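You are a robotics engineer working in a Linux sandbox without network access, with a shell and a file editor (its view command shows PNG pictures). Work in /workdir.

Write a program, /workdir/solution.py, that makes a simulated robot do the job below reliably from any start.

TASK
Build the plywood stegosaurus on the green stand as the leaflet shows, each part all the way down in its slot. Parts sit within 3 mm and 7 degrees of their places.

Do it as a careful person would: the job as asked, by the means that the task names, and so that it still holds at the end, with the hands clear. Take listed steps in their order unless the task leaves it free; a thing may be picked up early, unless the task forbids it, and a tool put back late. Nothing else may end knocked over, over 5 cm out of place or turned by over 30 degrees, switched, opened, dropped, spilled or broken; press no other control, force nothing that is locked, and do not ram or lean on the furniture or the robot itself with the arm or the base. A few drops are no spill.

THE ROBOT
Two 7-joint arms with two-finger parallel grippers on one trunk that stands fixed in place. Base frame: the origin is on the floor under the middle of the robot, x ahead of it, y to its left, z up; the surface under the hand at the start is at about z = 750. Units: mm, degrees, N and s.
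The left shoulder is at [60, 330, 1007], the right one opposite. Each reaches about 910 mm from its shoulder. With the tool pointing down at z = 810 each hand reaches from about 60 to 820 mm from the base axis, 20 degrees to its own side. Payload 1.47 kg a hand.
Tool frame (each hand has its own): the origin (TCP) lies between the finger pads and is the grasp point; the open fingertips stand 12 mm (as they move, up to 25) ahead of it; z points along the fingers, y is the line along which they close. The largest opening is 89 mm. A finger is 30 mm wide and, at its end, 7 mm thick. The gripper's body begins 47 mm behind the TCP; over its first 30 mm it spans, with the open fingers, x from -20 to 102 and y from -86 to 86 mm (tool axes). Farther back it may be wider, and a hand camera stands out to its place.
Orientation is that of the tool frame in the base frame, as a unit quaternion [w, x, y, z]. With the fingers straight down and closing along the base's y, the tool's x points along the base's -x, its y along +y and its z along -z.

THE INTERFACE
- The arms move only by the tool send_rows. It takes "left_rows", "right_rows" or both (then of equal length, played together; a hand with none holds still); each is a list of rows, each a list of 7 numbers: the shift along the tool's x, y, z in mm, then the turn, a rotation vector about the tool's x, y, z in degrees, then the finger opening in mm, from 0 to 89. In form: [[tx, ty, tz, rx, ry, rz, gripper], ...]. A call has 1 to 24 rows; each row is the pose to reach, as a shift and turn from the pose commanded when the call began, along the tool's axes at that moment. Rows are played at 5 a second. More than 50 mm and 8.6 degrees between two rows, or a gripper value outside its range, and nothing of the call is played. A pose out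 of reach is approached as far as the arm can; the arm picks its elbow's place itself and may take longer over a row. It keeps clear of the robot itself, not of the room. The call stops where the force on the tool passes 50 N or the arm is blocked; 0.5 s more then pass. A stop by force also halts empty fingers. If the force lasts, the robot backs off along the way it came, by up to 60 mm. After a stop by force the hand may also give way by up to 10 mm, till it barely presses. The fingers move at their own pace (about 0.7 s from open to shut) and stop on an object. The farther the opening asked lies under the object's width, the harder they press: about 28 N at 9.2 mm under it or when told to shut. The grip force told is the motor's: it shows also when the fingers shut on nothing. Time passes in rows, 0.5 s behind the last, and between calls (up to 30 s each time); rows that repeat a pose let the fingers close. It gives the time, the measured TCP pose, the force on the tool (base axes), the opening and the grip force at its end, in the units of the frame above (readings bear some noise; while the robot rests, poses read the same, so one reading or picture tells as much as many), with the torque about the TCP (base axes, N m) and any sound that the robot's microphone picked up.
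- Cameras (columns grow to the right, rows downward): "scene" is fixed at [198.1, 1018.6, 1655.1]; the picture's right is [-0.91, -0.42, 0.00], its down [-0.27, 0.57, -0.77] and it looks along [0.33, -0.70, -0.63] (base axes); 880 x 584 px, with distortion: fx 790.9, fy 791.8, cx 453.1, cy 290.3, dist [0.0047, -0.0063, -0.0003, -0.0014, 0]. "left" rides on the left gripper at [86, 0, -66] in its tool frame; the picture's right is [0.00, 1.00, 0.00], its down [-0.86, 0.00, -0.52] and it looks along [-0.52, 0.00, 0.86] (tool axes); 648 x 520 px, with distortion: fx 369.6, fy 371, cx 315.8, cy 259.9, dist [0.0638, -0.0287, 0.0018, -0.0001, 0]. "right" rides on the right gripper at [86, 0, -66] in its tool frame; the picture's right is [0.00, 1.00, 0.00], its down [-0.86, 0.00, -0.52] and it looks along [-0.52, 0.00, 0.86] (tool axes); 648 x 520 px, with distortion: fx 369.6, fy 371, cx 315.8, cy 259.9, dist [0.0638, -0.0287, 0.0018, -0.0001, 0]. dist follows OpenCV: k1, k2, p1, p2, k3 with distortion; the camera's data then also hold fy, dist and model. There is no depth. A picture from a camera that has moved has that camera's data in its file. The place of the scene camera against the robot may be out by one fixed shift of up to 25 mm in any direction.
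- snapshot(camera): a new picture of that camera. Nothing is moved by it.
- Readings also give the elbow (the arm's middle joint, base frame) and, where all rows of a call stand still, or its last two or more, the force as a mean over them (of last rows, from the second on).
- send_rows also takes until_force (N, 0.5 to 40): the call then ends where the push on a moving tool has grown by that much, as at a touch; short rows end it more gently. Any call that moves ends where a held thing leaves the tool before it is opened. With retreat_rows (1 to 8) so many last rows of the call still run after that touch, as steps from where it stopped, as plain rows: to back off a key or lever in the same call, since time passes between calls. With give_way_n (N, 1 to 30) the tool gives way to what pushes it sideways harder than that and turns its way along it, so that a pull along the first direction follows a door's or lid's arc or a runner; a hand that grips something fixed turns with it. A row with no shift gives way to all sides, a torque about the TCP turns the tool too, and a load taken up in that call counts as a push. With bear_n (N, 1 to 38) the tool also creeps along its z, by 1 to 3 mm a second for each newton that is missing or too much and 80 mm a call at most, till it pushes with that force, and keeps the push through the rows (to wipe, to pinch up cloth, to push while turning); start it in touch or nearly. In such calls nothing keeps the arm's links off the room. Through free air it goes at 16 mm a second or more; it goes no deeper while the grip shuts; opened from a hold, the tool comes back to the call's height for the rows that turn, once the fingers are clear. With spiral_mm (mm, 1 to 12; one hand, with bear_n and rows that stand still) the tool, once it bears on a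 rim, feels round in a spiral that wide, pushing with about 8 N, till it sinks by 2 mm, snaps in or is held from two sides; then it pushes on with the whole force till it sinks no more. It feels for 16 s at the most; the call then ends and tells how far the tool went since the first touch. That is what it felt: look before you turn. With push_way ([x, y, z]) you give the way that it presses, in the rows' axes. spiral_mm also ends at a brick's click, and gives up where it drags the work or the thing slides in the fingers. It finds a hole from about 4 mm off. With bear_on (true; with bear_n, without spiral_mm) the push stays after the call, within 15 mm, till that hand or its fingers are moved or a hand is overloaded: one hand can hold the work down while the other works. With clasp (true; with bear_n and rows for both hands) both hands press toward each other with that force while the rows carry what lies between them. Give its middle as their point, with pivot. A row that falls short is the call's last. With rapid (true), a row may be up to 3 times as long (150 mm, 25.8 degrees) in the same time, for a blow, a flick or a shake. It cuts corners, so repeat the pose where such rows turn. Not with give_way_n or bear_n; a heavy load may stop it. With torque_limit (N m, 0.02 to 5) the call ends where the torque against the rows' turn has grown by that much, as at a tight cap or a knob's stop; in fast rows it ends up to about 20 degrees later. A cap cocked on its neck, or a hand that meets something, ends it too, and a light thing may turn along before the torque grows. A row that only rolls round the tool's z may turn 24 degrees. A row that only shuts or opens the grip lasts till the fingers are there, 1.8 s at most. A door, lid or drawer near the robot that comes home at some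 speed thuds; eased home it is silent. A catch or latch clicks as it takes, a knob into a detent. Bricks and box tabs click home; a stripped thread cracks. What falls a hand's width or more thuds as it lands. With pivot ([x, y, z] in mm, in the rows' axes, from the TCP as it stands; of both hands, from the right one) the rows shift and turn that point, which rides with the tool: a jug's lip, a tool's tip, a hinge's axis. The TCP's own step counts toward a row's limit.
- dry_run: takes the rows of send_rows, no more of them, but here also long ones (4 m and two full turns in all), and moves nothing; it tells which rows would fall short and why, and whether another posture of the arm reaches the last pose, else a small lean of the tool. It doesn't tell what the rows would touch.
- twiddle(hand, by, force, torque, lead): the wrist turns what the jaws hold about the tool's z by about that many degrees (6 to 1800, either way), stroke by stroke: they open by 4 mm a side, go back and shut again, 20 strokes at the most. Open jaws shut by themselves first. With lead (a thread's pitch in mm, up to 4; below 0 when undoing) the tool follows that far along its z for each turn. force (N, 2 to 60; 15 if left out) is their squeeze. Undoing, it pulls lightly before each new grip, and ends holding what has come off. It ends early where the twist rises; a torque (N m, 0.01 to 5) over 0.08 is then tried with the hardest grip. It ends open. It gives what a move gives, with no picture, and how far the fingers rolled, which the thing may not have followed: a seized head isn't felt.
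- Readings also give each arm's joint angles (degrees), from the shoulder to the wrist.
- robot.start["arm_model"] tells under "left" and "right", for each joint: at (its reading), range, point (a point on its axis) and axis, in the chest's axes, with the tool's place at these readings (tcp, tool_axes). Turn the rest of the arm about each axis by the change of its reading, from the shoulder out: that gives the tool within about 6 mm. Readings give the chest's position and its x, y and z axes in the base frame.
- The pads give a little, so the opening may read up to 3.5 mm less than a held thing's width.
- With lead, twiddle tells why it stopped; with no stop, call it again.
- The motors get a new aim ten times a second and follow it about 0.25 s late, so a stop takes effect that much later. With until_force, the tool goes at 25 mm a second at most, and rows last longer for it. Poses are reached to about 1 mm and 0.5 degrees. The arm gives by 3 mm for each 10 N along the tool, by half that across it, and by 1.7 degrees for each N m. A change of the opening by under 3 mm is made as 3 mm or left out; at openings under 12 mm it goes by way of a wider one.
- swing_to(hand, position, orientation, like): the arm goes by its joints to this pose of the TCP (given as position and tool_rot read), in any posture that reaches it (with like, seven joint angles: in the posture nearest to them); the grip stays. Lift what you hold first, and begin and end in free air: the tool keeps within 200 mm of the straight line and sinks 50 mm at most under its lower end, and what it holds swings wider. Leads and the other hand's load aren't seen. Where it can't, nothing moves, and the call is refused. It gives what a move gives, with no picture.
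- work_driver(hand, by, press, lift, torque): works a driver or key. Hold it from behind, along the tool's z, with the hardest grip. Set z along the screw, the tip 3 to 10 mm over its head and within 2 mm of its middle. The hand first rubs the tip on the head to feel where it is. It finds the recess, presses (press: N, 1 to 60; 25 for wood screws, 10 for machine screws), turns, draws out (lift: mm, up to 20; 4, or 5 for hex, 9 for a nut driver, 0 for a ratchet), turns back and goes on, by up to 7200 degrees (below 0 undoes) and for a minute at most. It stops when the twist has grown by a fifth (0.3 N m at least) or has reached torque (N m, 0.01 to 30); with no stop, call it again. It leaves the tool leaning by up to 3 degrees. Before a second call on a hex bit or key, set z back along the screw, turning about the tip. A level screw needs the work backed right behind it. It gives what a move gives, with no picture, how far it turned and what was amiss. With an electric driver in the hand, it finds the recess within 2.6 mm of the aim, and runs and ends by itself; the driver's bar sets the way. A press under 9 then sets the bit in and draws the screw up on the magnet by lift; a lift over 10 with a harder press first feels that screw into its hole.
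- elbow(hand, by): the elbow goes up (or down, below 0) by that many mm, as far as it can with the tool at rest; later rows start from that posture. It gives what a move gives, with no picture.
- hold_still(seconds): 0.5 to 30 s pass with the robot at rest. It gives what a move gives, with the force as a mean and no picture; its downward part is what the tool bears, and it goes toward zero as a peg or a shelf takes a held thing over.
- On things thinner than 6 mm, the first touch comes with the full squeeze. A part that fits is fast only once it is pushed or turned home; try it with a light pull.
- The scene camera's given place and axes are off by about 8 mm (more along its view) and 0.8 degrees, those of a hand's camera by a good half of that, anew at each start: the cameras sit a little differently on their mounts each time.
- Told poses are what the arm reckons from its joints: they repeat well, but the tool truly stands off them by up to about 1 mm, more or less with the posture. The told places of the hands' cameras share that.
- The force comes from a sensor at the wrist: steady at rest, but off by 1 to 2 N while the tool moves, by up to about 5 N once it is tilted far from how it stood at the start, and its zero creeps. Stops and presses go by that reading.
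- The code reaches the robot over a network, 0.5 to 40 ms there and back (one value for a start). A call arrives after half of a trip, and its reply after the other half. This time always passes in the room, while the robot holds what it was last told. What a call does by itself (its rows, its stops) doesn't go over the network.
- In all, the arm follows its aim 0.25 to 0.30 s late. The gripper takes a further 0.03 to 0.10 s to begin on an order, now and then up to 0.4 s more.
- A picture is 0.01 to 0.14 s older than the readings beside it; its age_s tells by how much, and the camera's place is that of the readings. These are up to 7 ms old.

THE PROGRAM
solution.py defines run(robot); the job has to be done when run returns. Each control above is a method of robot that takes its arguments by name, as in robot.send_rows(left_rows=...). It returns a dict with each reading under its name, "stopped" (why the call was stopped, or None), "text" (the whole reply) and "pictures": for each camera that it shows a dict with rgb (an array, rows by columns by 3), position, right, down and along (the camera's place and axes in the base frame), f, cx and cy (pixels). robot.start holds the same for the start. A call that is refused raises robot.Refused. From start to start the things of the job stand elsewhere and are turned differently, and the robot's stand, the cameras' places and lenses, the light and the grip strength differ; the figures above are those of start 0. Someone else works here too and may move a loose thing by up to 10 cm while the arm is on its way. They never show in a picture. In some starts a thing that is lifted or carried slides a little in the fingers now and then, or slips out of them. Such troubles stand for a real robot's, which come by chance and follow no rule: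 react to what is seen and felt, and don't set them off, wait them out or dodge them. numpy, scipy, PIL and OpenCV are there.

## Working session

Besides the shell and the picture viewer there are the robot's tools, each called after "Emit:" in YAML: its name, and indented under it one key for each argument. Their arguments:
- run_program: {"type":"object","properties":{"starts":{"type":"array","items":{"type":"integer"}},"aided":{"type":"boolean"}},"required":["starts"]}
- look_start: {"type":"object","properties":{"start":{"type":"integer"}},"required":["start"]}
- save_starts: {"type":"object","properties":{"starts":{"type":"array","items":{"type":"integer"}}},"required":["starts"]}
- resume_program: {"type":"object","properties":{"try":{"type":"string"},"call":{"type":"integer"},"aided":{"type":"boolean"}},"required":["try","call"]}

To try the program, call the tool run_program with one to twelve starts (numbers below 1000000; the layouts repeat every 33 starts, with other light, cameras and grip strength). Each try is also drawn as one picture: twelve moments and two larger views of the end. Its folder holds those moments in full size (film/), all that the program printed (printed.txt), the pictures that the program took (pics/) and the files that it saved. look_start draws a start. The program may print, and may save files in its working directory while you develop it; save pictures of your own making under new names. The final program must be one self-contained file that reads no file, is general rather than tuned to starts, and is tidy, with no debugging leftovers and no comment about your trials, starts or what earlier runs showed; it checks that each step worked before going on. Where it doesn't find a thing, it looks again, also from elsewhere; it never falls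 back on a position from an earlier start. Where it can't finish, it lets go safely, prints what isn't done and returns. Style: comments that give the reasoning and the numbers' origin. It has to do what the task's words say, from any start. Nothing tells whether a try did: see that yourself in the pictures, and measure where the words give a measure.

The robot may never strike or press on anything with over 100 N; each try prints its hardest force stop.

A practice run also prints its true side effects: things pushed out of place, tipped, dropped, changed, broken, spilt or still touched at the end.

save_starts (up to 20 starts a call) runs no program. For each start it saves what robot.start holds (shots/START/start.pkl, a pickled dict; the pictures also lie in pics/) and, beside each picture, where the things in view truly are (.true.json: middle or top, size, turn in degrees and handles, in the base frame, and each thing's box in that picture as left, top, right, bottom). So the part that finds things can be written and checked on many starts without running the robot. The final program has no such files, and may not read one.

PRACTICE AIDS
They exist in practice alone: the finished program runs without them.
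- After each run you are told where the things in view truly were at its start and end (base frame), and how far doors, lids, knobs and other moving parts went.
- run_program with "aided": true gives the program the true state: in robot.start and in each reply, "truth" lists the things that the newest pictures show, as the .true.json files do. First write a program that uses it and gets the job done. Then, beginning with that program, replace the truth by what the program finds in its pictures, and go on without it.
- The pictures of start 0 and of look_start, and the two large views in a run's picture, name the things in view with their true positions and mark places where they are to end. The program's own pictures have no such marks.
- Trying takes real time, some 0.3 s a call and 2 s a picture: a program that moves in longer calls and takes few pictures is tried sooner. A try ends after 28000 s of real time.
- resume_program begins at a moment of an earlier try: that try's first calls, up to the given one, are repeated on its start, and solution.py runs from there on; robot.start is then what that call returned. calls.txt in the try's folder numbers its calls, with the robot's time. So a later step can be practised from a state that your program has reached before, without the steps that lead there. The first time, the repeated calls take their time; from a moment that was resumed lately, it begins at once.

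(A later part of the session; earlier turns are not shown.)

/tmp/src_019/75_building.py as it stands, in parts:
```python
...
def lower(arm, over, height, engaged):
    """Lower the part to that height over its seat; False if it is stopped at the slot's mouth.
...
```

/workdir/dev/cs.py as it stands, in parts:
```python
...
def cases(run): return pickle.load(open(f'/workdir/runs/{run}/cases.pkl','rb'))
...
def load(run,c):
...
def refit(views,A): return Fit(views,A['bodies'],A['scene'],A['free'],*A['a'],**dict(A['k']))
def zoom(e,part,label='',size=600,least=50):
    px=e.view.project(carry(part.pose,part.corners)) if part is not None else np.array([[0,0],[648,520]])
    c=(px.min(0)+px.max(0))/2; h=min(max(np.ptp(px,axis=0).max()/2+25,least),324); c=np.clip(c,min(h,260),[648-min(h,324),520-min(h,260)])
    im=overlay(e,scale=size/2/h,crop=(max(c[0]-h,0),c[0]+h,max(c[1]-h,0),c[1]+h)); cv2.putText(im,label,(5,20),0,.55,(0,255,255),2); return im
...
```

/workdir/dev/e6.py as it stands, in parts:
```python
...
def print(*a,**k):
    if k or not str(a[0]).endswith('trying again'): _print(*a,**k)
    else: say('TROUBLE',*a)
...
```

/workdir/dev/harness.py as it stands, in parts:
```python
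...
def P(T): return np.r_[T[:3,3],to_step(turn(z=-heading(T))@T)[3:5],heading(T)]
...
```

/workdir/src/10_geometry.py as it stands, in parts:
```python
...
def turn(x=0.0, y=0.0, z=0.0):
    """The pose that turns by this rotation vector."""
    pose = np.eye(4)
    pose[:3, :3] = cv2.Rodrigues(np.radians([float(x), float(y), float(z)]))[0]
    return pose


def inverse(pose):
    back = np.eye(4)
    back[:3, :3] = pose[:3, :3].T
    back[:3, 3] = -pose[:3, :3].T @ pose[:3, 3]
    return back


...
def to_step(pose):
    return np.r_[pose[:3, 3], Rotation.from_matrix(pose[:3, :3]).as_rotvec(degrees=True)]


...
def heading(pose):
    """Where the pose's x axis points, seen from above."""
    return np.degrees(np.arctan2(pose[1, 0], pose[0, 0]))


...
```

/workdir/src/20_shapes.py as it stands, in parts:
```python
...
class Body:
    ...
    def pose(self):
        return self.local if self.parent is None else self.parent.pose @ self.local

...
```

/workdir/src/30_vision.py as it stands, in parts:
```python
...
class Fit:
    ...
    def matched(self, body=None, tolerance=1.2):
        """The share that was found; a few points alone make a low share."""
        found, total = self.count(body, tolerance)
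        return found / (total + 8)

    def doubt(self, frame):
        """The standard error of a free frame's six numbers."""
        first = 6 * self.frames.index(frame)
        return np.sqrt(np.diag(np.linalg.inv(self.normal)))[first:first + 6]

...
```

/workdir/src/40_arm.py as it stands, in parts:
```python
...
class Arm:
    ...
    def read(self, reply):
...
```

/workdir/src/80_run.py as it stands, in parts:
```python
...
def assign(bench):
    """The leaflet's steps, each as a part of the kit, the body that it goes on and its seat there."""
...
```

```bash
cd /workdir && cat dev/lg.py && for s in 4 5 7 8 9 10 11 12 13 14; do echo "=== $s"; grep -E "DROP|GAVE UP|TROUBLE|INSPECT" runs/020_start$s/log.txt | cut -c1-150; done
```

```text
import sys,glob,re
f=glob.glob(f'/workdir/runs/{int(sys.argv[1]):03d}_start{sys.argv[2]}/log.txt')[0]
a,b=(int(sys.argv[3]),int(sys.argv[4])) if len(sys.argv)>4 else (0,10**9)
brief=len(sys.argv)>5 or len(sys.argv)==3
L=[l.rstrip() for l in open(f)]
out=[];i=0
key=lambda l:(re.match(r'\[(\d+) ',l).group(1),l.split()[3]) if ' fit ' in l and l.startswith('[') else None
while i<len(L):
    j=i
    while key(L[i]) and j+1<len(L) and key(L[j+1])==key(L[i]): j+=1
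    m=re.match(r'\[(\d+) ',L[i]); n=int(m.group(1)) if m else a
    if a<=n<=b:
        if key(L[i]):
            if not brief:
                if j-i>2:
                    best=max(L[i:j+1],key=lambda l:float(l.split(' m ')[1].split()[0]))
                    out+=[L[i],f'      .. {j-i+1} fits, best '+best.split('fit',1)[1],L[j]] if 'fit_held' in L[i] else [f'[{n}]  .. {j-i+1} fits, best '+best.split('fit',1)[1]]
                else: out+=L[i:j+1]
        elif not brief or re.search('DONE|DROP|INSPECT|FAILED|GAVE|search|first_grip|hand_over|lay_down|lower False|feel_to|Error|File',L[i]): out.append(L[i])
    i=j+1
print('\n'.join(re.sub(' +',' ',l)[:170] for l in out))
=== 4
[355 511s] DROP plain rib [570.25 306.54 978.68]
[356 512s] TROUBLE the plain rib slipped out of the fingers; trying again
[501 715s] DROP short rib [594.6  333.2  975.12]
[502 716s] TROUBLE the short rib slipped out of the fingers; trying again
[537 791s] TROUBLE the fingers missed the short rib; trying again
[713 1031s] DROP narrow ring [501.08 291.16 960.31]
[714 1032s] TROUBLE the narrow ring slipped out of the fingers; trying again
[820 1178s] DROP spikes [569.5  315.35 968.92]
[821 1179s] TROUBLE the spikes slipped out of the fingers; trying again
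[925 1316s] DROP spikes [559.2  470.31 969.52]
[926 1316s] TROUBLE the spikes slipped out of the fingers; trying again
[961 1368s] TROUBLE the fingers missed the spikes; trying again
[997 1420s] TROUBLE the fingers missed the spikes; trying again
[1103 1574s] TROUBLE there is no way to grip the spikes; trying again
[1233 1790s] TROUBLE the spikes can't be found; trying again
[1233 1790s] GAVE UP the spikes can't be got into its place
[1248 1829s] DROP large plate [469.79  39.96 970.72]
[1249 1830s] TROUBLE the large plate slipped out of the fingers; trying again
[1356 1980s] DROP large plate [ 591.98 -282.68  971.72]
[1357 1981s] TROUBLE the large plate slipped out of the fingers; trying again
[1543 2249s] DROP small plate [487.94  62.08 964.82]
[1544 2250s] TROUBLE the small plate slipped out of the fingers; trying again
[1651 2400s] DROP small plate [ 589.11 -241.59  966.52]
[1652 2401s] TROUBLE the small plate slipped out of the fingers; trying again
[1770 2572s] DROP skull [ 478.51 -145.01  959.97]
[1771 2574s] TROUBLE the skull slipped out of the fingers; trying again
[1843 2677s] TROUBLE the skull can't be handed over as it is held; trying again
[1943 2812s] INSPECT 0.6/0.4 0.5/0.1 0.1/0.2 0.4/0.6 0.6/0.1 0.2/0.7 1.4/1.4 0.9/1.6 0.4/0.3 0.5/0.2 0.5/0.7 0.5/0.3 1219.1/78.7 0.2/1.4 0.7/0.9 0.4/1
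=== 5
[186 294s] DROP hind leg [457.24 127.31 911.28]
[187 295s] TROUBLE the hind leg slipped out of the fingers; trying again
[224 347s] TROUBLE the hind leg slipped out of the fingers; trying again
[367 524s] DROP backbone [487.04  86.76 977.41]
[368 525s] TROUBLE the backbone slipped out of the fingers; trying again
[475 682s] DROP long rib [588.27 276.74 992.89]
[476 683s] TROUBLE the long rib slipped out of the fingers; trying again
[505 732s] TROUBLE the long rib is no longer where it was; trying again
[713 1020s] TROUBLE the plain rib slipped out of the fingers; trying again
[899 1273s] DROP wide ring [517.05 104.71 964.23]
[900 1274s] TROUBLE the wide ring slipped out of the fingers; trying again
[956 1364s] TROUBLE the right hand missed the wide ring; trying again
[966 1386s] TROUBLE the wide ring can't be handed over as it is held; trying again
[1067 1531s] DROP wide ring [482.15 232.27 963.93]
[1068 1532s] TROUBLE the wide ring slipped out of the fingers; trying again
[1136 1636s] TROUBLE the wide ring has slid too far in the fingers; trying again
[1145 1656s] TROUBLE the wide ring can't be handed over as it is held; trying again
=== 7
[116 177s] DROP hind leg [ 572.96  357.75 1001.92]
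[117 178s] TROUBLE the hind leg slipped out of the fingers; trying again
[194 280s] TROUBLE the foreleg slipped out of the fingers; trying again
[268 385s] TROUBLE the backbone slipped out of the fingers; trying again
[376 534s] TROUBLE the backbone doesn't go into its slot; trying again
[417 576s] TROUBLE the backbone doesn't go into its slot; trying again
[458 618s] TROUBLE the backbone doesn't go into its slot; trying again
[499 660s] TROUBLE the backbone doesn't go into its slot; trying again
[499 660s] GAVE UP the backbone can't be got into its place
=== 8
[130 196s] DROP hind leg [438.96 121.09 963.02]
[131 197s] TROUBLE the hind leg slipped out of the fingers; trying again
[358 491s] DROP plain rib [481.85  75.21 977.96]
[359 492s] TROUBLE the plain rib slipped out of the fingers; trying again
[505 686s] DROP short rib [503.51 237.54 973.48]
[506 687s] TROUBLE the short rib slipped out of the fingers; trying again
[535 753s] TROUBLE the short rib is no longer where it was; trying again
[637 906s] DROP short rib [506.96 230.07 972.99]
[638 907s] TROUBLE the short rib slipped out of the fingers; trying again
[771 1115s] TROUBLE the short rib can't be found; trying again
[856 1246s] TROUBLE the short rib can't be found; trying again
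[885 1306s] TROUBLE the short rib is no longer where it was; trying again
[908 1330s] TROUBLE there is no way to grip the short rib; trying again
[908 1330s] GAVE UP the short rib can't be got into its place
=== 9
[292 434s] DROP backbone [650.8  109.1  978.72]
[293 435s] TROUBLE the backbone slipped out of the fingers; trying again
[437 632s] DROP plain rib [424.6   88.64 937.5 ]
[438 633s] TROUBLE the plain rib slipped out of the fingers; trying again
[466 674s] TROUBLE there is no way to grip the plain rib; trying again
[490 719s] TROUBLE there is no way to grip the plain rib; trying again
[514 764s] TROUBLE there is no way to grip the plain rib; trying again
[538 808s] TROUBLE there is no way to grip the plain rib; trying again
[538 808s] GAVE UP the plain rib can't be got into its place
[554 847s] DROP plain rib [438.43 182.5  978.94]
[555 848s] TROUBLE the plain rib slipped out of the fingers; trying again
[624 951s] TROUBLE the stand can't be found; trying again
[659 1020s] TROUBLE the stand can't be found; trying again
[694 1084s] TROUBLE the stand can't be found; trying again
[728 1148s] TROUBLE the stand can't be found; trying again
[728 1148s] GAVE UP the plain rib can't be got into its place
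=== 10
[196 287s] TROUBLE the foreleg slipped out of the fingers; trying again
[274 397s] TROUBLE the holder had to be found anew; trying again
[293 431s] TROUBLE the holder had to be found anew; trying again
[312 464s] TROUBLE the holder had to be found anew; trying again
[330 495s] TROUBLE the holder had to be found anew; trying again
[339 510s] TROUBLE the holder had to be found anew; trying again
[339 510s] GAVE UP the backbone can't be got into its place
=== 11
[212 333s] DROP foreleg [ 481.7     9.32 1001.7 ]
[213 334s] TROUBLE the foreleg slipped out of the fingers; trying again
[249 392s] TROUBLE the fingers missed the foreleg; trying again
[286 455s] TROUBLE the fingers missed the foreleg; trying again
[323 514s] TROUBLE the fingers missed the foreleg; trying again
[360 571s] TROUBLE the fingers missed the foreleg; trying again
[360 571s] GAVE UP the foreleg can't be got into its place
=== 12
[160 250s] DROP hind leg [ 523.64  246.14 1002.02]
[161 252s] TROUBLE the hind leg slipped out of the fingers; trying again
[504 686s] TROUBLE the stand can't be found; trying again
[534 750s] TROUBLE the stand had to be found anew; trying again
[564 816s] TROUBLE the stand can't be found; trying again
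[596 884s] TROUBLE the stand can't be found; trying again
[631 964s] TROUBLE the short rib is no longer where it was; trying again
[631 964s] GAVE UP the short rib can't be got into its place
=== 13
[152 245s] DROP hind leg [442.56 121.71 924.32]
[153 246s] TROUBLE the hind leg slipped out of the fingers; trying again
[255 375s] DROP foreleg [679.5  358.39 995.92]
[256 376s] TROUBLE the foreleg slipped out of the fingers; trying again
[370 525s] DROP long rib [435.72  36.88 934.68]
[371 526s] TROUBLE the long rib slipped out of the fingers; trying again
[521 727s] DROP plain rib [590.67 434.26 978.2 ]
[522 728s] TROUBLE the plain rib slipped out of the fingers; trying again
[588 838s] TROUBLE the plain rib has slid too far in the fingers; trying again
[597 855s] TROUBLE the plain rib can't be handed over as it is held; trying again
[704 1000s] DROP short rib [465.66 127.26 973.66]
[705 1002s] TROUBLE the short rib slipped out of the fingers; trying again
[871 1232s] DROP short rib [438.9   94.31 972.58]
[872 1233s] TROUBLE the short rib slipped out of the fingers; trying again
[901 1290s] TROUBLE the short rib is no longer where it was; trying again
[1016 1448s] DROP wide ring [443.98 153.57 925.13]
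[1017 1449s] TROUBLE the wide ring slipped out of the fingers; trying again
[1093 1554s] DROP narrow ring [474.84 287.58 960.55]
[1094 1556s] TROUBLE the narrow ring slipped out of the fingers; trying again
[1129 1612s] TROUBLE the fingers missed the narrow ring; trying again
[1273 1804s] DROP spikes [450.25 234.4  931.22]
[1274 1805s] TROUBLE the spikes slipped out of the fingers; trying again
[1299 1838s] TROUBLE there is no way to grip the spikes; trying again
[1323 1880s] TROUBLE there is no way to grip the spikes; trying again
[1347 1918s] TROUBLE there is no way to grip the spikes; trying again
[1371 1956s] TROUBLE there is no way to grip the spikes; trying again
[1371 1956s] GAVE UP the spikes can't be got into its place
[1429 2056s] DROP large plate [424.59  39.78 961.72]
[1430 2057s] TROUBLE the large plate slipped out of the fingers; trying again
[1609 2304s] DROP small plate [473.65  56.57 969.22]
[1610 2305s] TROUBLE the small plate slipped out of the fingers; trying again
[1786 2552s] TROUBLE the skull doesn't show in the hand; trying again
[1789 2557s] TROUBLE the skull doesn't show in the hand; trying again
[1791 2560s] TROUBLE the skull doesn't show in the hand; trying again
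[1793 2564s] TROUBLE the skull doesn't show in the hand; trying again
[1826 2628s] TROUBLE the right hand didn't get through; trying again
[1826 2628s] GAVE UP the skull can't be got into its place
[1846 2672s] INSPECT 0.4/0.1 0.4/0.1 0.1/0.2 0.2/0.4 0.7/0.1 0.2/0.8 1.3/2.2 0.8/3.6 0.4/0.2 0.2/0.4 0.2/0.3 0.4/0.5 1018.7/109.8 0.3/0.7 0.3/0.4 0.4/
=== 14
[317 441s] TROUBLE the backbone has missed its slot; trying again
[413 536s] GAVE UP the backbone can't be got into its place
```

```bash
cd /workdir && python3 dev/lg.py 20 14 170 330
```

```text
[173 276s] fit fit_held 2 hind leg [ 0.24 -0.15 -0.57 -0.02 0.12 -0.11] m 0.84 n142
[175 279s] lower True h 0.3 [ 0.26 0.23 0.45 -0.01 -0.12 0.08] F [ 0.1 -0.3 0.1] None cpu 0.0
[179 281s] fit fit_held 2 hind leg [-0.04 0.13 0.22 0.04 0.06 -0.04] m 0.82 n135
[185 285s] fit set_in 2 hind leg [ 0.18 0.09 0.69 0.13 -0.2 0.04] m 0.85 n172
[185 285s] set_in cpu 1.9
[185 285s] DONE hind leg [ 0.18 0.09 0.69 0.13 -0.2 0.04] [399.96 145.72 760.69 0.13 -0.2 2.6 ]
[185 285s] STEP foreleg
[191 293s] fit sight 1 foreleg [ 0.17 0. 0. -0.19 -0. 0. ] m 0.85 n61
[191 293s] sight cpu 1.5
[191 293s] direct_grip left [ 0. 0. 79.] z[ 0. 0. -1.] x[1. 0. 0.] w5 lean 0 cpu 0.1
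[201 306s] pick gap 4.8 cpu 0.7
[209 322s] fit fit_held 1 foreleg [ 0.48 -0.1 1.52 0.05 -0.2 -0.02] m 0.85 n117
[215 327s] fit fit_held 2 foreleg [-0.19 0.05 -0.51 0. -0.06 -0.01] m 0.77 n121
[217 329s] lower True h 0.3 [-0.34 -0.48 0.61 -0.13 0.22 0.05] F [ 0.7 -0.2 0.7] None cpu 0.0
[221 331s] fit fit_held 2 foreleg [-0.07 0.13 0.07 0.08 0.16 0.04] m 0.74 n110
[227 336s] fit set_in 2 foreleg [-0.09 0.09 0.19 0.14 -0.05 -0.03] m 0.79 n153
[227 336s] set_in cpu 2.3
[227 336s] DONE foreleg [-0.09 0.09 0.19 0.14 -0.05 -0.03] [407.27 -22.5 760.19 0.14 -0.05 2.54]
[227 336s] STEP backbone
[233 346s] fit sight 1 backbone [-0.05 -0.03 0.12 -0.27 0.04 0.03] m 0.94 n472
[233 346s] sight cpu 0.6
[233 346s] direct_grip left [ 0. 0. 45.89] z[ 0. 0. -1.] x[1. 0. 0.] w5 lean 0 cpu 0.1
[243 358s] pick gap 4.8 cpu 0.3
[249 370s] fit fit_held 1 backbone [-0.46 0.03 0.79 -0. 0.05 -0.02] m 0.84 n194
[255 375s] fit fit_held 2 backbone [ 1.01 -0.25 -0.3 0.01 -0.08 0.07] m 0.89 n343
[259 381s] lower False h 0.3 [ 1.79 0.39 11.36 0.28 -0.05 -0.24] F [-0.3 -1.7 0.8] stopped in row 3 (left hand): the force on the tool changed by as much as was asked; th
[264 384s] fit check 1 stand [-1.55 -0.42 0. -0. 0. -0.22] m 0.82 n194
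[264 384s] fit fit_held 2 backbone [-1.72 -0.06 0.17 -0.05 1.76 0.07] m 0.90 n338
[268 390s] lower False h 0.3 [ 1.93 0.45 11.4 0.04 -0.39 0.22] F [ 0.7 -2.8 -0.2] stopped in row 3 (left hand): the force on the tool changed by as much as was asked; the
[273 393s] fit check 1 stand [-2.45 0.33 -0. 0. -0. -0.12] m 0.72 n195
[273 393s] fit fit_held 2 backbone [-1.7 -0.07 0.09 -0.07 1.85 0.02] m 0.88 n347
[275 397s] lower True h 0.3 [ 0.65 -0.03 0.56 0.1 -0.03 -0.31] F [-0.3 -0.4 1.6] None cpu 0.0
[279 399s] fit fit_held 2 backbone [-0.08 -0.06 0.12 -0.09 0.2 0. ] m 0.88 n347
[285 404s] set_in cpu 4.6
[291 412s] fit sight 1 backbone [-0.37 -0.41 0.53 -0.12 -0.05 -0.12] m 0.92 n392
[291 412s] sight cpu 0.7
[291 412s] direct_grip left [ 0. 0. 45.89] z[ 0. 0. -1.] x[1. 0. 0.] w5 lean 0 cpu 0.1
[301 425s] pick gap 4.8 cpu 0.4
[304 428s] fit check 1 stand [-2.02 0.3 0. -0. 0. -0.42] m 0.78 n193
[304 428s] fit fit_held 1 backbone [ 0.21 0.04 -0.84 -0.03 -0.74 -0.07] m 0.84 n198
[310 432s] fit fit_held 2 backbone [ 0.57 -0.25 0.1 0.01 -0.02 0.09] m 0.88 n347
[312 436s] lower True h 0.3 [-0.55 0.02 0.67 -0.11 0.09 0.04] F [ 0.2 -0.4 1.7] None cpu 0.0
[316 438s] fit fit_held 2 backbone [-8.17 0. -0.81 -0.06 8.47 0. ] m 0.60 n313
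[317 441s] set_in FAILED the backbone has missed its slot
[317 441s] TROUBLE the backbone has missed its slot; trying again
[321 444s] fit check 1 stand [-1.79 0.53 0. 0. -0. -0.04] m 0.75 n194
[321 444s] fit fit_held 1 backbone [-1.61 -0.1 1.38 0.05 1.63 0.06] m 0.84 n193
[327 448s] fit fit_held 2 backbone [ 0.62 -0.08 0.42 -0.14 -0.18 0.01] m 0.90 n346
[329 452s] lower True h 0.3 [-0.2 0.08 0.67 0.2 -0.17 -0.12] F [ 0.2 -0.1 0.2] None cpu 0.0
```

View /workdir/runs/020_start14/film.png

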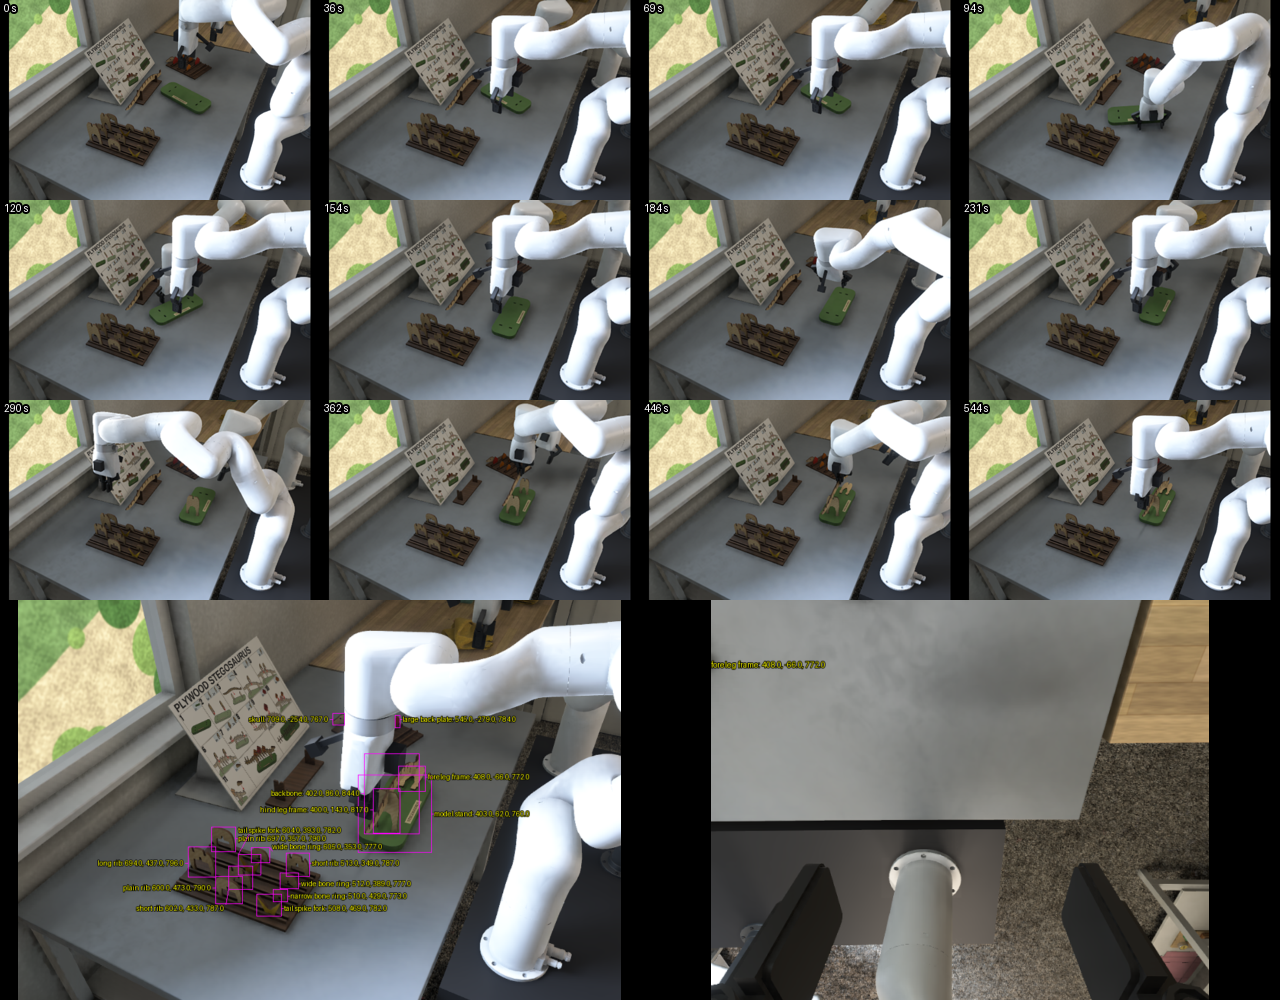

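```bash
cd /workdir && cat dev/cs.py dev/dump.py dev/harness.py dev/ed.py dev/mont.py; ls runs/020_start14 runs/020_start14/pics | head -30
```

```text
"""exec: C=cases(run); b,views,args=load(run,case)"""
exec(open('/workdir/dev/lib.py').read())
import functools as _ft
@_ft.cache
def record(run):
    start,log=pickle.load(open(f'/workdir/runs/{run}/rec.pkl','rb'))
    pics=sorted(f for f in glob.glob(f'/workdir/runs/{run}/pics/*.png') if not os.path.basename(f).startswith('000')); pics.sort(key=lambda f:int(os.path.basename(f).split('_')[0]))
    ns=[i+1 for i,l in enumerate(log) if l[0]=='snapshot']; pics=pics[len(pics)-len(ns):]
    return start,log,dict(zip(ns,pics))
@_ft.cache
def cases(run): return pickle.load(open(f'/workdir/runs/{run}/cases.pkl','rb'))
def pick_case(run,who,n): return [c for c in cases(run) if c['who']==who and c['n']==n][0]
def picture(run,n):
    start,log,pics=record(run); (p,)=log[n-1][2]['pictures'].values(); return dict(p,rgb=cv2.imread(pics[n])[:,:,::-1].copy())
def load(run,c):
    start,log,pics=record(run)
    class R: pass
    r=R(); r.start=start; b=Bench(r); views=[]
    if c['leaflet']: b.leaflet=Body('leaflet',leaflet_slabs(c['leaflet'][1]),local=c['leaflet'][0])
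    def B(i):
        if i is None: return None
        return {'stand':lambda:b.stand,'leaflet':lambda:b.leaflet,'rack':lambda:b.racks[i[1]],'part':lambda:b.parts[i[1]],'tool':lambda:b.arms[i[1]].tool,'mount':lambda:b.arms[i[1]].mount,'view':lambda:views[i[1]].tool}[i[0]]()
    for n,(pose,j,gap,held,mount) in c['arms'].items():
        a=b.arms[n]; a.pose=pose; a.tool.local=pose; a.joints=j; a.gap=gap; a.held=B(held); a.mount.local=mount.copy()
    for (side,n,gap,opose,ogap),told,tool in c['views']:
        a=b.arms[side]; v=View(picture(run,n),told,a.mount); v.tool.local=tool.copy(); v.n=n; v.side=side
        keep=a.gap,a.other.gap; a.gap,a.other.gap=gap,ogap
        v.hands=[a.shape(v.tool,own=True),a.other.shape(Body('tool',local=opose))]; a.gap,a.other.gap=keep; views.append(v)
    for i,(p,local) in c['bodies'].items(): B(i).parent=B(p) if p is None or p[0]!='other' else None; B(i).local=local.copy()
    b.found=[B(i) for i in c['found']]
    A=dict(c['args'])
    for k in('bodies','scene'):
        if k in A: A[k]=[B(i) for i in A[k]]
    if 'free' in A: A['free']={B(i):l for i,l in A['free'].items()}
    if 'part' in A: A['part']=B(A['part'])
    return b,views,A
def refit(views,A): return Fit(views,A['bodies'],A['scene'],A['free'],*A['a'],**dict(A['k']))
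def zoom(e,part,label='',size=600,least=50):
    px=e.view.project(carry(part.pose,part.corners)) if part is not None else np.array([[0,0],[648,520]])
    c=(px.min(0)+px.max(0))/2; h=min(max(np.ptp(px,axis=0).max()/2+25,least),324); c=np.clip(c,min(h,260),[648-min(h,324),520-min(h,260)])
    im=overlay(e,scale=size/2/h,crop=(max(c[0]-h,0),c[0]+h,max(c[1]-h,0),c[1]+h)); cv2.putText(im,label,(5,20),0,.55,(0,255,255),2); return im
def view_at(run,b,n):
    start,log,pics=record(run); side=log[n-1][1]['camera']; rep=log[n-2][2]
    for a in b.arms.values(): a.held=None; a.read(rep)
    a=b.arms[side]; v=View(picture(run,n),a.pose,a.mount); v.n=n; v.side=side
    v.hands=[a.shape(v.tool,own=True),a.other.shape(Body('tool',local=a.other.pose))]; return v
def evpic(v,slab,scene):
    ev=Evidence(v,slab,scene); up=lambda a:cv2.resize(np.clip(a,0,1).astype(np.float32),None,fx=2,fy=2,interpolation=0)[...,None]
    return (v.rgb*(1-up(ev.scores.max(0)))+up(ev.scores[0])*(255,0,255)+up(ev.scores[1])*(0,255,255)).clip(0,255).astype(np.uint8)[::-1,::-1,::-1].copy(),ev


# ---- dev: record the state before each fit, so that vision can be tried offline
CASES=[]; THE={}
_look=Arm.look
def _lk(s):
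    v=_look(s); v.note=(s.side,len(REC.log),s.gap,s.other.pose.copy(),s.other.gap); return v
Arm.look=_lk
_binit=Bench.__init__
def _bi(s,r): _binit(s,r); THE['b']=s
Bench.__init__=_bi
def _ident(b,views,x):
    if x is None: return None
    if x is b.stand: return ('stand',)
    if x is b.leaflet: return ('leaflet',)
    for n,r in b.racks.items():
        if x is r: return ('rack',n)
    for i,p in enumerate(b.parts):
        if x is p: return ('part',i)
    for n,a in b.arms.items():
        if x is a.tool: return ('tool',n)
        if x is a.mount: return ('mount',n)
    for i,v in enumerate(views):
        if x is v.tool: return ('view',i)
    return ('other',x.name)
def dump_case(who,views,**k):
    b=THE['b']; I=lambda x:_ident(b,views,x)
    if CASES and CASES[-1]['n']==len(REC.log) and CASES[-1]['who']==who and who!='seek': return
    conv=lambda v: I(v) if isinstance(v,Body) else [conv(x) for x in v] if isinstance(v,list) else {I(a):c for a,c in v.items()} if isinstance(v,dict) else v
    CASES.append(dict(who=who,n=len(REC.log),bodies={I(x):(I(x.parent),x.local.copy()) for x in [b.stand,*b.racks.values(),*b.parts]},
        found=conv(b.found),leaflet=b.leaflet and (b.leaflet.local.copy(),b.leaflet.corners[:,0].max()-210),
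        arms={n:(a.pose.copy(),a.joints.copy(),a.gap,I(a.held),a.mount.local.copy()) for n,a in b.arms.items()},
        views=[(v.note,v.told.copy(),v.tool.local.copy()) for v in views],args={a:conv(c) for a,c in k.items()}))
_F0=Fit.__init__
def _f2(s,views,bodies,scene,free,*a,**k):
    import sys
    f=sys._getframe(1)
    while f.f_code.co_name in('_f','_fi'): f=f.f_back
    if f.f_code.co_name not in('seek','locate','locate_leaflet'): dump_case(f.f_code.co_name,views,bodies=list(bodies),scene=list(scene),free=dict(free),a=a,k=tuple(k.items()))
    _F0(s,views,bodies,scene,free,*a,**k)
Fit.__init__=_f2
_seek=seek
def seek(bench,part,views,spot):
    dump_case('seek',views,part=part,spot=spot); return _seek(bench,part,views,spot)
_cm=colour_maps
def colour_maps(views):
    dump_case('survey',views); return _cm(views)
_run=run
def run(robot):
    try: _run(robot)
    finally: pickle.dump(CASES,open('cases.pkl' if type(robot).__name__!='Replay' else os.environ['OUT'],'wb'))


import pickle, time, traceback
np.set_printoptions(precision=2,suppress=True,linewidth=200)
class Recorder:
    def __init__(s,robot):
        s.r=robot; s.start=robot.start; s.Refused=robot.Refused; s.log=[]; s.truth=None; s.skip=False; s.t=0
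    def __getattr__(s,name):
        def call(**kw):
            try: out=getattr(s.r,name)(**kw)
            except s.Refused as e:
                s.log.append((name,kw,str(e))); raise
            slim=dict(out)
            if 'truth' in out: s.truth=out['truth']
            s.t=out.get('t',s.t)
            if out.get('pictures'): slim['pictures']={k:dict(v,rgb=None) for k,v in out['pictures'].items()}
            if s.skip: s.skip=False; return out
            s.log.append((name,kw,slim)); return out
        return call
REC=None
LOG=None
def say(*a): print(f'[{len(REC.log)} {REC.t:.0f}s]',*a,file=LOG,flush=True)
def P(T): return np.r_[T[:3,3],to_step(turn(z=-heading(T))@T)[3:5],heading(T)]
job=run
def run(robot):
    global REC,LOG
    if type(robot).__name__!='Replay': LOG=open('log.txt','w')
    REC=Recorder(robot); t0=time.time(); c0=time.process_time()
    try: main(REC)
    except Exception as e: traceback.print_exc(file=LOG); print('ERROR',repr(e))
    finally:
        print('real %.0f cpu %.0f'%(time.time()-t0,time.process_time()-c0))
        if type(robot).__name__!='Replay': pickle.dump((dict(robot.start,pictures={k:dict(v,rgb=None) for k,v in robot.start.get('pictures',{}).items()}),REC.log),open('rec.pkl','wb'))
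def edit(f,*pairs):
    s=open(f'/workdir/src/{f}.py').read()
    for a,b in pairs:
        assert s.count(a)==1,(f,a,s.count(a)); s=s.replace(a,b)
    open(f'/workdir/src/{f}.py','w').write(s)
def swap(f,start,end,new):
    s=open(f'/workdir/src/{f}.py').read(); a=s.index(start); b=s.index(end,a+1) if end else len(s)
    open(f'/workdir/src/{f}.py','w').write(s[:a]+new+s[b:])
import sys,cv2,numpy as np,glob
def mont(files,cols=3,scale=1.0,flip=True,out='/workdir/pics/a.png'):
    ims=[]
    for f in files:
        im=cv2.imread(f)
        if flip and 'scene' not in f: im=im[::-1,::-1].copy()
        if im.shape[1]!=648: im=cv2.resize(im,(648,520))
        im=cv2.resize(im,None,fx=scale,fy=scale,interpolation=cv2.INTER_CUBIC if scale>1 else cv2.INTER_AREA)
        cv2.putText(im,f.split('/')[-1][:-4],(5,im.shape[0]-8),0,0.6,(0,255,255),2)
        ims.append(im)
    while len(ims)%cols: ims.append(ims[0]*0)
    cv2.imwrite(out,np.vstack([np.hstack(ims[i:i+cols]) for i in range(0,len(ims),cols)]))
if __name__=='__main__':
    run=sys.argv[1]; cols=int(sys.argv[2]); sc=float(sys.argv[3]); out=sys.argv[4]
    fs=[]
    for n in sys.argv[5:]: fs+=sorted(glob.glob(f'/workdir/runs/{run}*/pics/{int(n):03d}_*.png'))
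    mont(fs,cols,sc,out='/workdir/pics/'+out+'.png')
runs/020_start14:
calls.txt
cases.pkl
film
film.png
log.txt
pics
printed.txt
rec.pkl
solution.py

runs/020_start14/pics:
000_left.json
000_left.png
000_right.json
000_right.png
000_scene.json
000_scene.png
005_left.json
005_left.png
010_right.json
010_right.png
019_right.json
019_right.png
024_right.json
024_right.png
029_right.json
029_right.png
035_right.json
035_right.png
```

```bash
cd /workdir && ls runs/020_start14/pics/*.png | sed 's/.*\///' | tr '\n' ' ' | cut -c1-2000; echo; sed -n 255,290p runs/020_start14/calls.txt | cut -c1-200
```

```text
000_left.png 000_right.png 000_scene.png 005_left.png 010_right.png 019_right.png 024_right.png 029_right.png 035_right.png 041_right.png 057_right.png 074_left.png 090_right.png 104_right.png 119_left.png 122_left.png 128_left.png 134_left.png 139_left.png 144_left.png 151_right.png 157_right.png 162_right.png 168_right.png 173_right.png 180_left.png 185_left.png 196_right.png 201_right.png 203_left.png 207_right.png 209_left.png 213_right.png 215_left.png 222_left.png 227_left.png 242_right.png 246_right.png 248_left.png 252_right.png 254_left.png 258_right.png 260_left.png 267_left.png 272_left.png 284_right.png 288_right.png 290_left.png 298_right.png 300_left.png 307_right.png 309_left.png 313_right.png 315_left.png 320_right.png 322_left.png 328_left.png 333_left.png 342_right.png 346_right.png 348_left.png 352_right.png 354_left.png 359_right.png 364_right.png 366_left.png 370_right.png 372_left.png 376_right.png 378_left.png 384_left.png 390_left.png 398_right.png 402_right.png 404_left.png 408_right.png 410_left.png 415_right.png 417_left.png 423_left.png 428_left.png 436_right.png 441_right.png 443_left.png 447_right.png 449_left.png 453_right.png 455_left.png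 

255 375.0 s snapshot
256 376.5 s send_rows
257 378.5 s send_rows
258 379.6 s send_rows
259 380.9 s send_rows
260 381.9 s send_rows
261 382.9 s hold_still
262 382.9 s snapshot
263 384.0 s hold_still
264 384.0 s snapshot
265 385.5 s send_rows
266 387.6 s send_rows
267 388.9 s send_rows
268 390.2 s send_rows
269 391.1 s send_rows
270 392.1 s hold_still
271 392.2 s snapshot
272 393.2 s hold_still
273 393.3 s snapshot
274 394.8 s send_rows
275 397.0 s send_rows
276 398.0 s hold_still
277 398.0 s snapshot
278 399.1 s hold_still
279 399.1 s snapshot
280 400.8 s send_rows
281 402.0 s send_rows
282 403.0 s hold_still
283 403.1 s snapshot
284 404.1 s hold_still
285 404.1 s snapshot
286 405.7 s send_rows
287 408.6 s swing_to
288 409.4 s send_rows
289 410.8 s send_rows
290 411.8 s hold_still
```

```bash
cd /workdir && python3 dev/mont.py 020_start14 3 0.8 a 284 288 298 307 313 320 >/dev/null; python3 - <<'E'
import pickle
start,log=pickle.load(open('/workdir/runs/020_start14/rec.pkl','rb'))
for n in list(range(256,261))+list(range(265,270))+[274,275,280,281]:
    nm,kw,out=log[n-1]
    print(n,nm,{k:(len(v) if 'rows' in k else v) for k,v in kw.items()},out['left_position'],out['left_contact_force'],out['left_wrist_torque'],(out.get('stopped') or '')[:60], [l for l in out['text'].split('\n') if 'sound' in l.lower() or 'hear' in l.lower()])
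E
```

```text
256 send_rows {'left_rows': 1} [404.0, 62.0, 918.7] [0.0, -0.1, -0.1] [0.03, -0.01, 0.0]  []
257 send_rows {'left_rows': 8, 'until_force': 5} [404.2, 60.5, 898.3] [-0.2, -1.0, 0.1] [-0.05, -0.02, 0.01] stopped in row 7 (left hand): the force on the tool changed  []
258 send_rows {'left_rows': 3, 'until_force': 7} [404.2, 60.4, 898.2] [0.3, -2.6, 0.1] [-0.07, -0.03, 0.02] stopped in row 3 (left hand): the force on the tool changed  []
259 send_rows {'left_rows': 3, 'until_force': 12} [404.4, 60.1, 897.8] [-0.3, -1.7, 0.8] [-0.09, 0.0, 0.04] stopped in row 3 (left hand): the force on the tool changed  []
260 send_rows {'left_rows': 2} [403.4, 63.1, 918.7] [0.2, -0.2, 0.1] [0.03, 0.01, 0.01]  []
265 send_rows {'left_rows': 1} [403.7, 63.8, 919.0] [-0.1, 0.0, -0.1] [0.02, -0.03, 0.0]  []
266 send_rows {'left_rows': 9, 'until_force': 5} [403.3, 62.4, 898.4] [0.2, -1.6, -1.2] [-0.12, -0.01, 0.01] stopped in row 8 (left hand): the force on the tool changed  []
267 send_rows {'left_rows': 4, 'until_force': 7} [403.9, 61.9, 897.7] [0.3, -2.2, 0.1] [-0.05, -0.02, 0.02] stopped in row 3 (left hand): the force on the tool changed  []
268 send_rows {'left_rows': 3, 'until_force': 12} [403.8, 61.7, 897.5] [0.7, -2.8, -0.2] [-0.14, -0.06, 0.02] stopped in row 3 (left hand): the force on the tool changed  []
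269 send_rows {'left_rows': 2} [402.8, 64.7, 919.3] [0.3, -0.2, -0.2] [0.03, 0.03, 0.01]  []
274 send_rows {'left_rows': 1} [403.5, 64.9, 918.0] [0.3, -0.3, -0.1] [0.06, 0.03, 0.0]  []
275 send_rows {'left_rows': 8, 'until_force': 5} [403.3, 64.0, 886.3] [-0.3, -0.4, 1.6] [0.17, 0.03, 0.03]  []
280 send_rows {'left_rows': 1} [403.4, 64.5, 885.4] [0.1, -0.5, 0.0] [0.08, 0.0, 0.01]  []
281 send_rows {'left_rows': 3} [403.5, 64.4, 930.7] [0.2, -0.2, 0.0] [0.04, 0.02, 0.0]  []
```

View /workdir/pics/a.png

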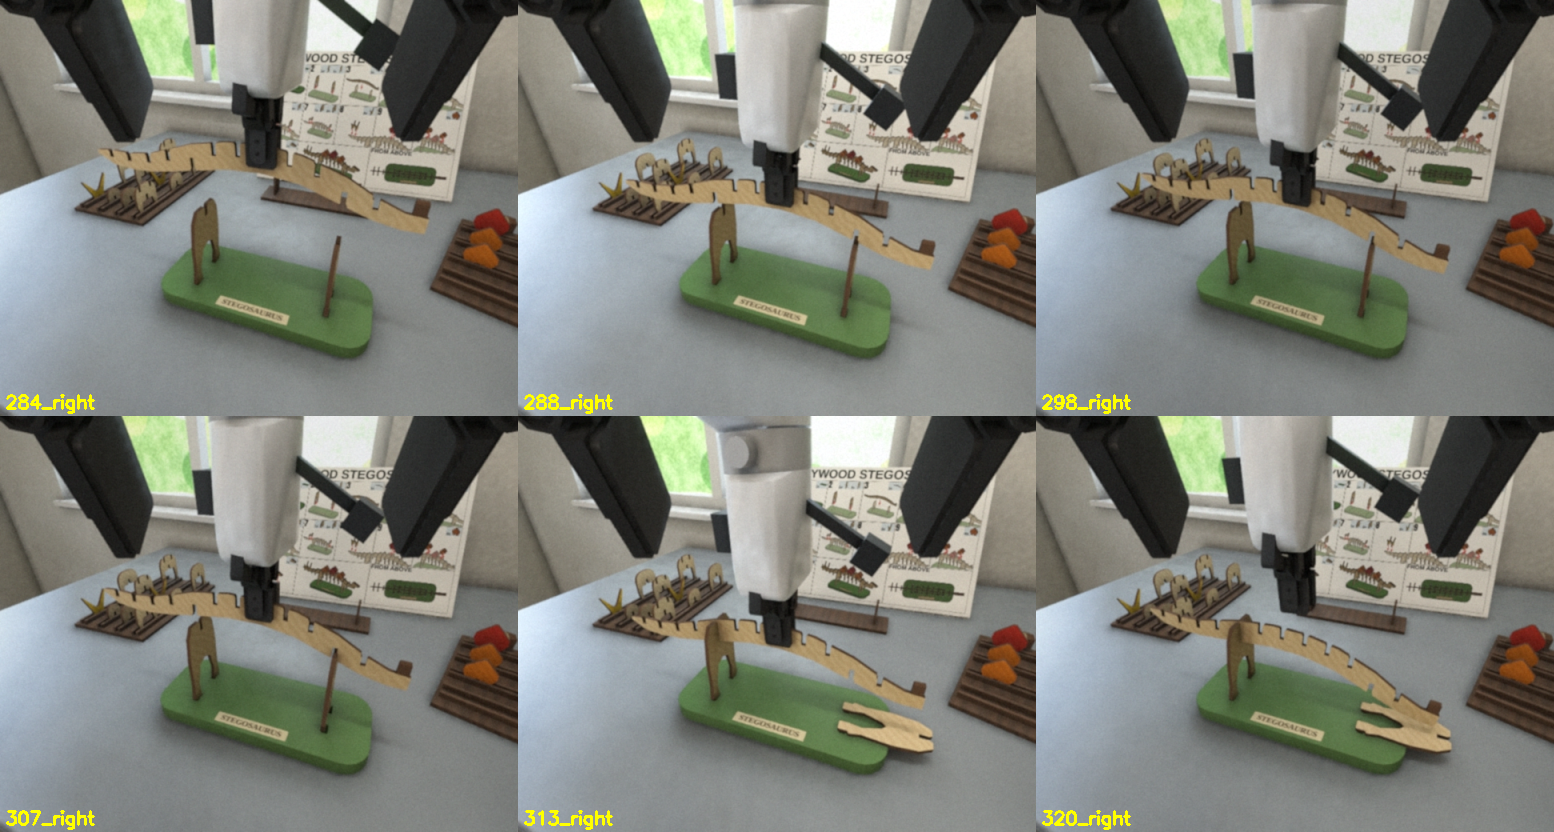

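```bash
cd /workdir && cat dev/lib.py | head -60; cat > /tmp/a.py <<'E'
exec(open('/workdir/dev/cs.py').read())
run='020_start14'
ims=[]
for c in cases(run):
    if 249<=c['n']<=280 and c['who']=='fit_held':
        b,views,A=load(run,c); steps=assign(b)
        f=refit(views,A)
        print(c['n'],'stand',P(b.stand.pose))
        for p,s,t in steps[:3]: print('   ',p.name,to_step(inverse(s.pose@t)@p.pose),'%.2f'%f.matched(p), f.doubt(p))
        print('    view tools',[to_step(inverse(v.told)@v.tool.local) for v in views])
        if c['n'] in(255,264,273): ims.append(zoom(f.edges[0],steps[2][0],str(c['n']),size=900)[::-1,::-1])
cv2.imwrite('/workdir/pics/a.png',np.vstack([im[200:650] for im in ims]))
E
OMP_NUM_THREADS=1 python3 /tmp/a.py
```

```text
import glob, json, sys, os, time, pickle
for _f in sorted(glob.glob("/workdir/src/[0-9]*.py")) if not os.environ.get("SRC") else [os.environ["SRC"]]:
    exec(compile(open(_f).read().split("import pickle, time, traceback")[0],_f,'exec'),globals())
np.set_printoptions(precision=2,suppress=True,linewidth=170)
NOMINAL=from_axes([86.4,0,-65.6],[[0,1,0],[-0.856,0,-0.517],[-0.517,0,0.856]])
def loadpic(path):
    d=json.load(open(path[:-4]+'.json')); d['rgb']=cv2.imread(path)[:,:,::-1].copy(); return d
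def picpath(run,n): return sorted(glob.glob(f'/workdir/runs/{run:03d}_*/pics/{n:03d}_[lr]*.png'))[0]
def start_mount(s,h):
    st=pickle.load(open(f'/workdir/shots/{s}/start.pkl','rb')); m=st['arm_model'][h]; p=st['pictures'][h]
    tool=from_axes(st['chest position'],st['chest axes'])@from_axes(m['tcp'],m['tool_axes'])
    return inverse(tool)@from_axes(p['position'],[p[k] for k in ('right','down','along')])
def overlay(edges,scale=2,crop=None,flip=True,fingers=False):
    v=edges.view; im=cv2.resize(v.rgb[:,:,::-1],None,fx=scale,fy=scale,interpolation=cv2.INTER_CUBIC)
    px=v.pixels(edges.seen()); ms=edges.misses() if edges.found is not None else np.zeros(len(px))
    st=edges.strength if edges.strength is not None else np.ones(len(px))
    for p,m,s in zip(px,ms,st):
        col=(0,0,255) if s==0 else (0,255,0) if abs(m)<0.6 else (0,255,255) if abs(m)<1.2 else (255,0,255)
        cv2.circle(im,tuple(np.rint(((p+0.5)*scale-0.5)*8).astype(int).tolist()),8,col,-1,cv2.LINE_AA,3)
    if fingers:
        v.enter()
        for sl in v.eye.fingers.slabs:
            q=v.project(carry(v.eye.fingers.pose,sl.corners())); n=len(q)//2
            for part in (q[:n],q[n:]): cv2.polylines(im,[np.rint((part+0.5)*scale).astype(np.int32)],True,(255,255,0),1)
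    if crop: im=im[int(crop[2]*scale):int(crop[3]*scale),int(crop[0]*scale):int(crop[1]*scale)]
    return im[::-1,::-1].copy() if flip else im
def sheet(ims,cols,out='a'):
    h=max(i.shape[0] for i in ims); w=max(i.shape[1] for i in ims)
    ims=[cv2.copyMakeBorder(i,0,h-i.shape[0],0,w-i.shape[1],0) for i in ims]
    while len(ims)%cols: ims.append(ims[0]*0)
    cv2.imwrite(f'/workdir/pics/{out}.png',np.vstack([np.hstack(ims[i:i+cols]) for i in range(0,len(ims),cols)]))Traceback (most recent call last):
  File "/tmp/a.py", line 8, in <module>
    print(c['n'],'stand',P(b.stand.pose))
                         ^
NameError: name 'P' is not defined. Did you mean: 'UP'?
```

```bash
cd /workdir && cat >> dev/cs.py <<'E'
def P(T): return np.r_[T[:3,3],to_step(turn(z=-heading(T))@T)[3:5],heading(T)]
def steps_of(b):
    return assign(b)
E
OMP_NUM_THREADS=1 python3 /tmp/a.py
```

```text
249 stand [404.1   61.91 750.    -0.     0.   -87.48]
    hind leg [ 0.08  0.    0.49  2.82  0.25 -0.21] 0.85 [0.45 0.39 0.46 0.38 0.57 0.41]
    foreleg [-0.1   0.04  0.17  0.42 -0.13  0.13] 0.72 [0.49 0.36 0.48 0.31 0.82 0.57]
    backbone [ 0.51 -0.7  75.41 -0.17 -0.27  0.05] 0.84 [0.72 0.43 0.42 0.36 0.15 0.19]
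    view tools [array([ 0.1 , -0.03,  0.02,  0.04, -0.01, -0.02])]
255 stand [404.02  61.57 750.    -0.     0.   -87.47]
    hind leg [-0.02  0.11  0.52  3.07  0.07 -0.25] 0.86 [0.29 0.35 0.44 0.34 0.49 0.41]
    foreleg [-0.13 -0.08  0.34  0.26 -0.24  0.06] 0.84 [0.47 0.25 0.42 0.15 0.35 0.21]
    backbone [-0.11 -0.24 32.26  0.21  0.03  0.09] 0.89 [0.18 0.25 0.22 0.2  0.1  0.08]
    view tools [array([-0.01, -0.19,  0.  ,  0.06,  0.03, -0.04]), array([-0.24,  0.06,  0.25,  0.04, -0.06,  0.02])]
264 stand [403.26  62.45 750.    -0.     0.   -87.69]
    hind leg [ 0.15  0.19  0.51  2.86  0.18 -0.25] 0.87 [0.29 0.35 0.43 0.33 0.46 0.4 ]
    foreleg [-0.09 -0.18  0.51  0.13 -0.1   0.04] 0.83 [0.47 0.25 0.43 0.15 0.34 0.2 ]
    backbone [-2.03  0.13 32.81  0.02  2.13  0.06] 0.90 [0.18 0.25 0.25 0.2  0.11 0.08]
    view tools [array([ 0.08, -0.12, -0.06,  0.05,  0.05, -0.03]), array([-0.22, -0.08,  0.08,  0.06, -0.07,  0.01])]
273 stand [403.33  63.43 750.    -0.     0.   -87.73]
    hind leg [ 0.3   0.26  0.7   0.62 -0.38 -0.39] 0.85 [0.29 0.36 0.44 0.38 0.51 0.41]
    foreleg [ 0.01  0.89  0.53  0.    0.56 -0.22] 0.64 [0.47 0.32 0.5  0.2  0.36 0.34]
    backbone [-2.73 -1.06 33.46 -0.33  2.41 -0.24] 0.88 [0.18 0.25 0.25 0.2  0.12 0.08]
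    view tools [array([ 0.02, -0.11, -0.08, -0.01,  0.02, -0.02]), array([-0.3 , -0.04, -0.19,  0.04, -0.04,  0.04])]
279 stand [403.4   62.78 750.    -0.     0.   -87.64]
    hind leg [ 0.35  0.25  0.78  0.26 -0.16 -0.32] 0.81 [0.44 0.39 0.46 0.41 0.61 0.49]
    foreleg [ 0.06  0.81  0.53  0.55  1.27 -0.2 ] 0.19 [0.47 0.47 0.5  0.3  0.31 0.69]
    backbone [-0.21  0.31  0.6   0.15  0.16 -0.23] 0.88 [0.2  0.24 0.22 0.2  0.12 0.08]
    view tools [array([ 0.06, -0.09, -0.01,  0.05,  0.  , -0.06]), array([-0.18, -0.03, -0.02,  0.02, -0.03,  0.04])]
```

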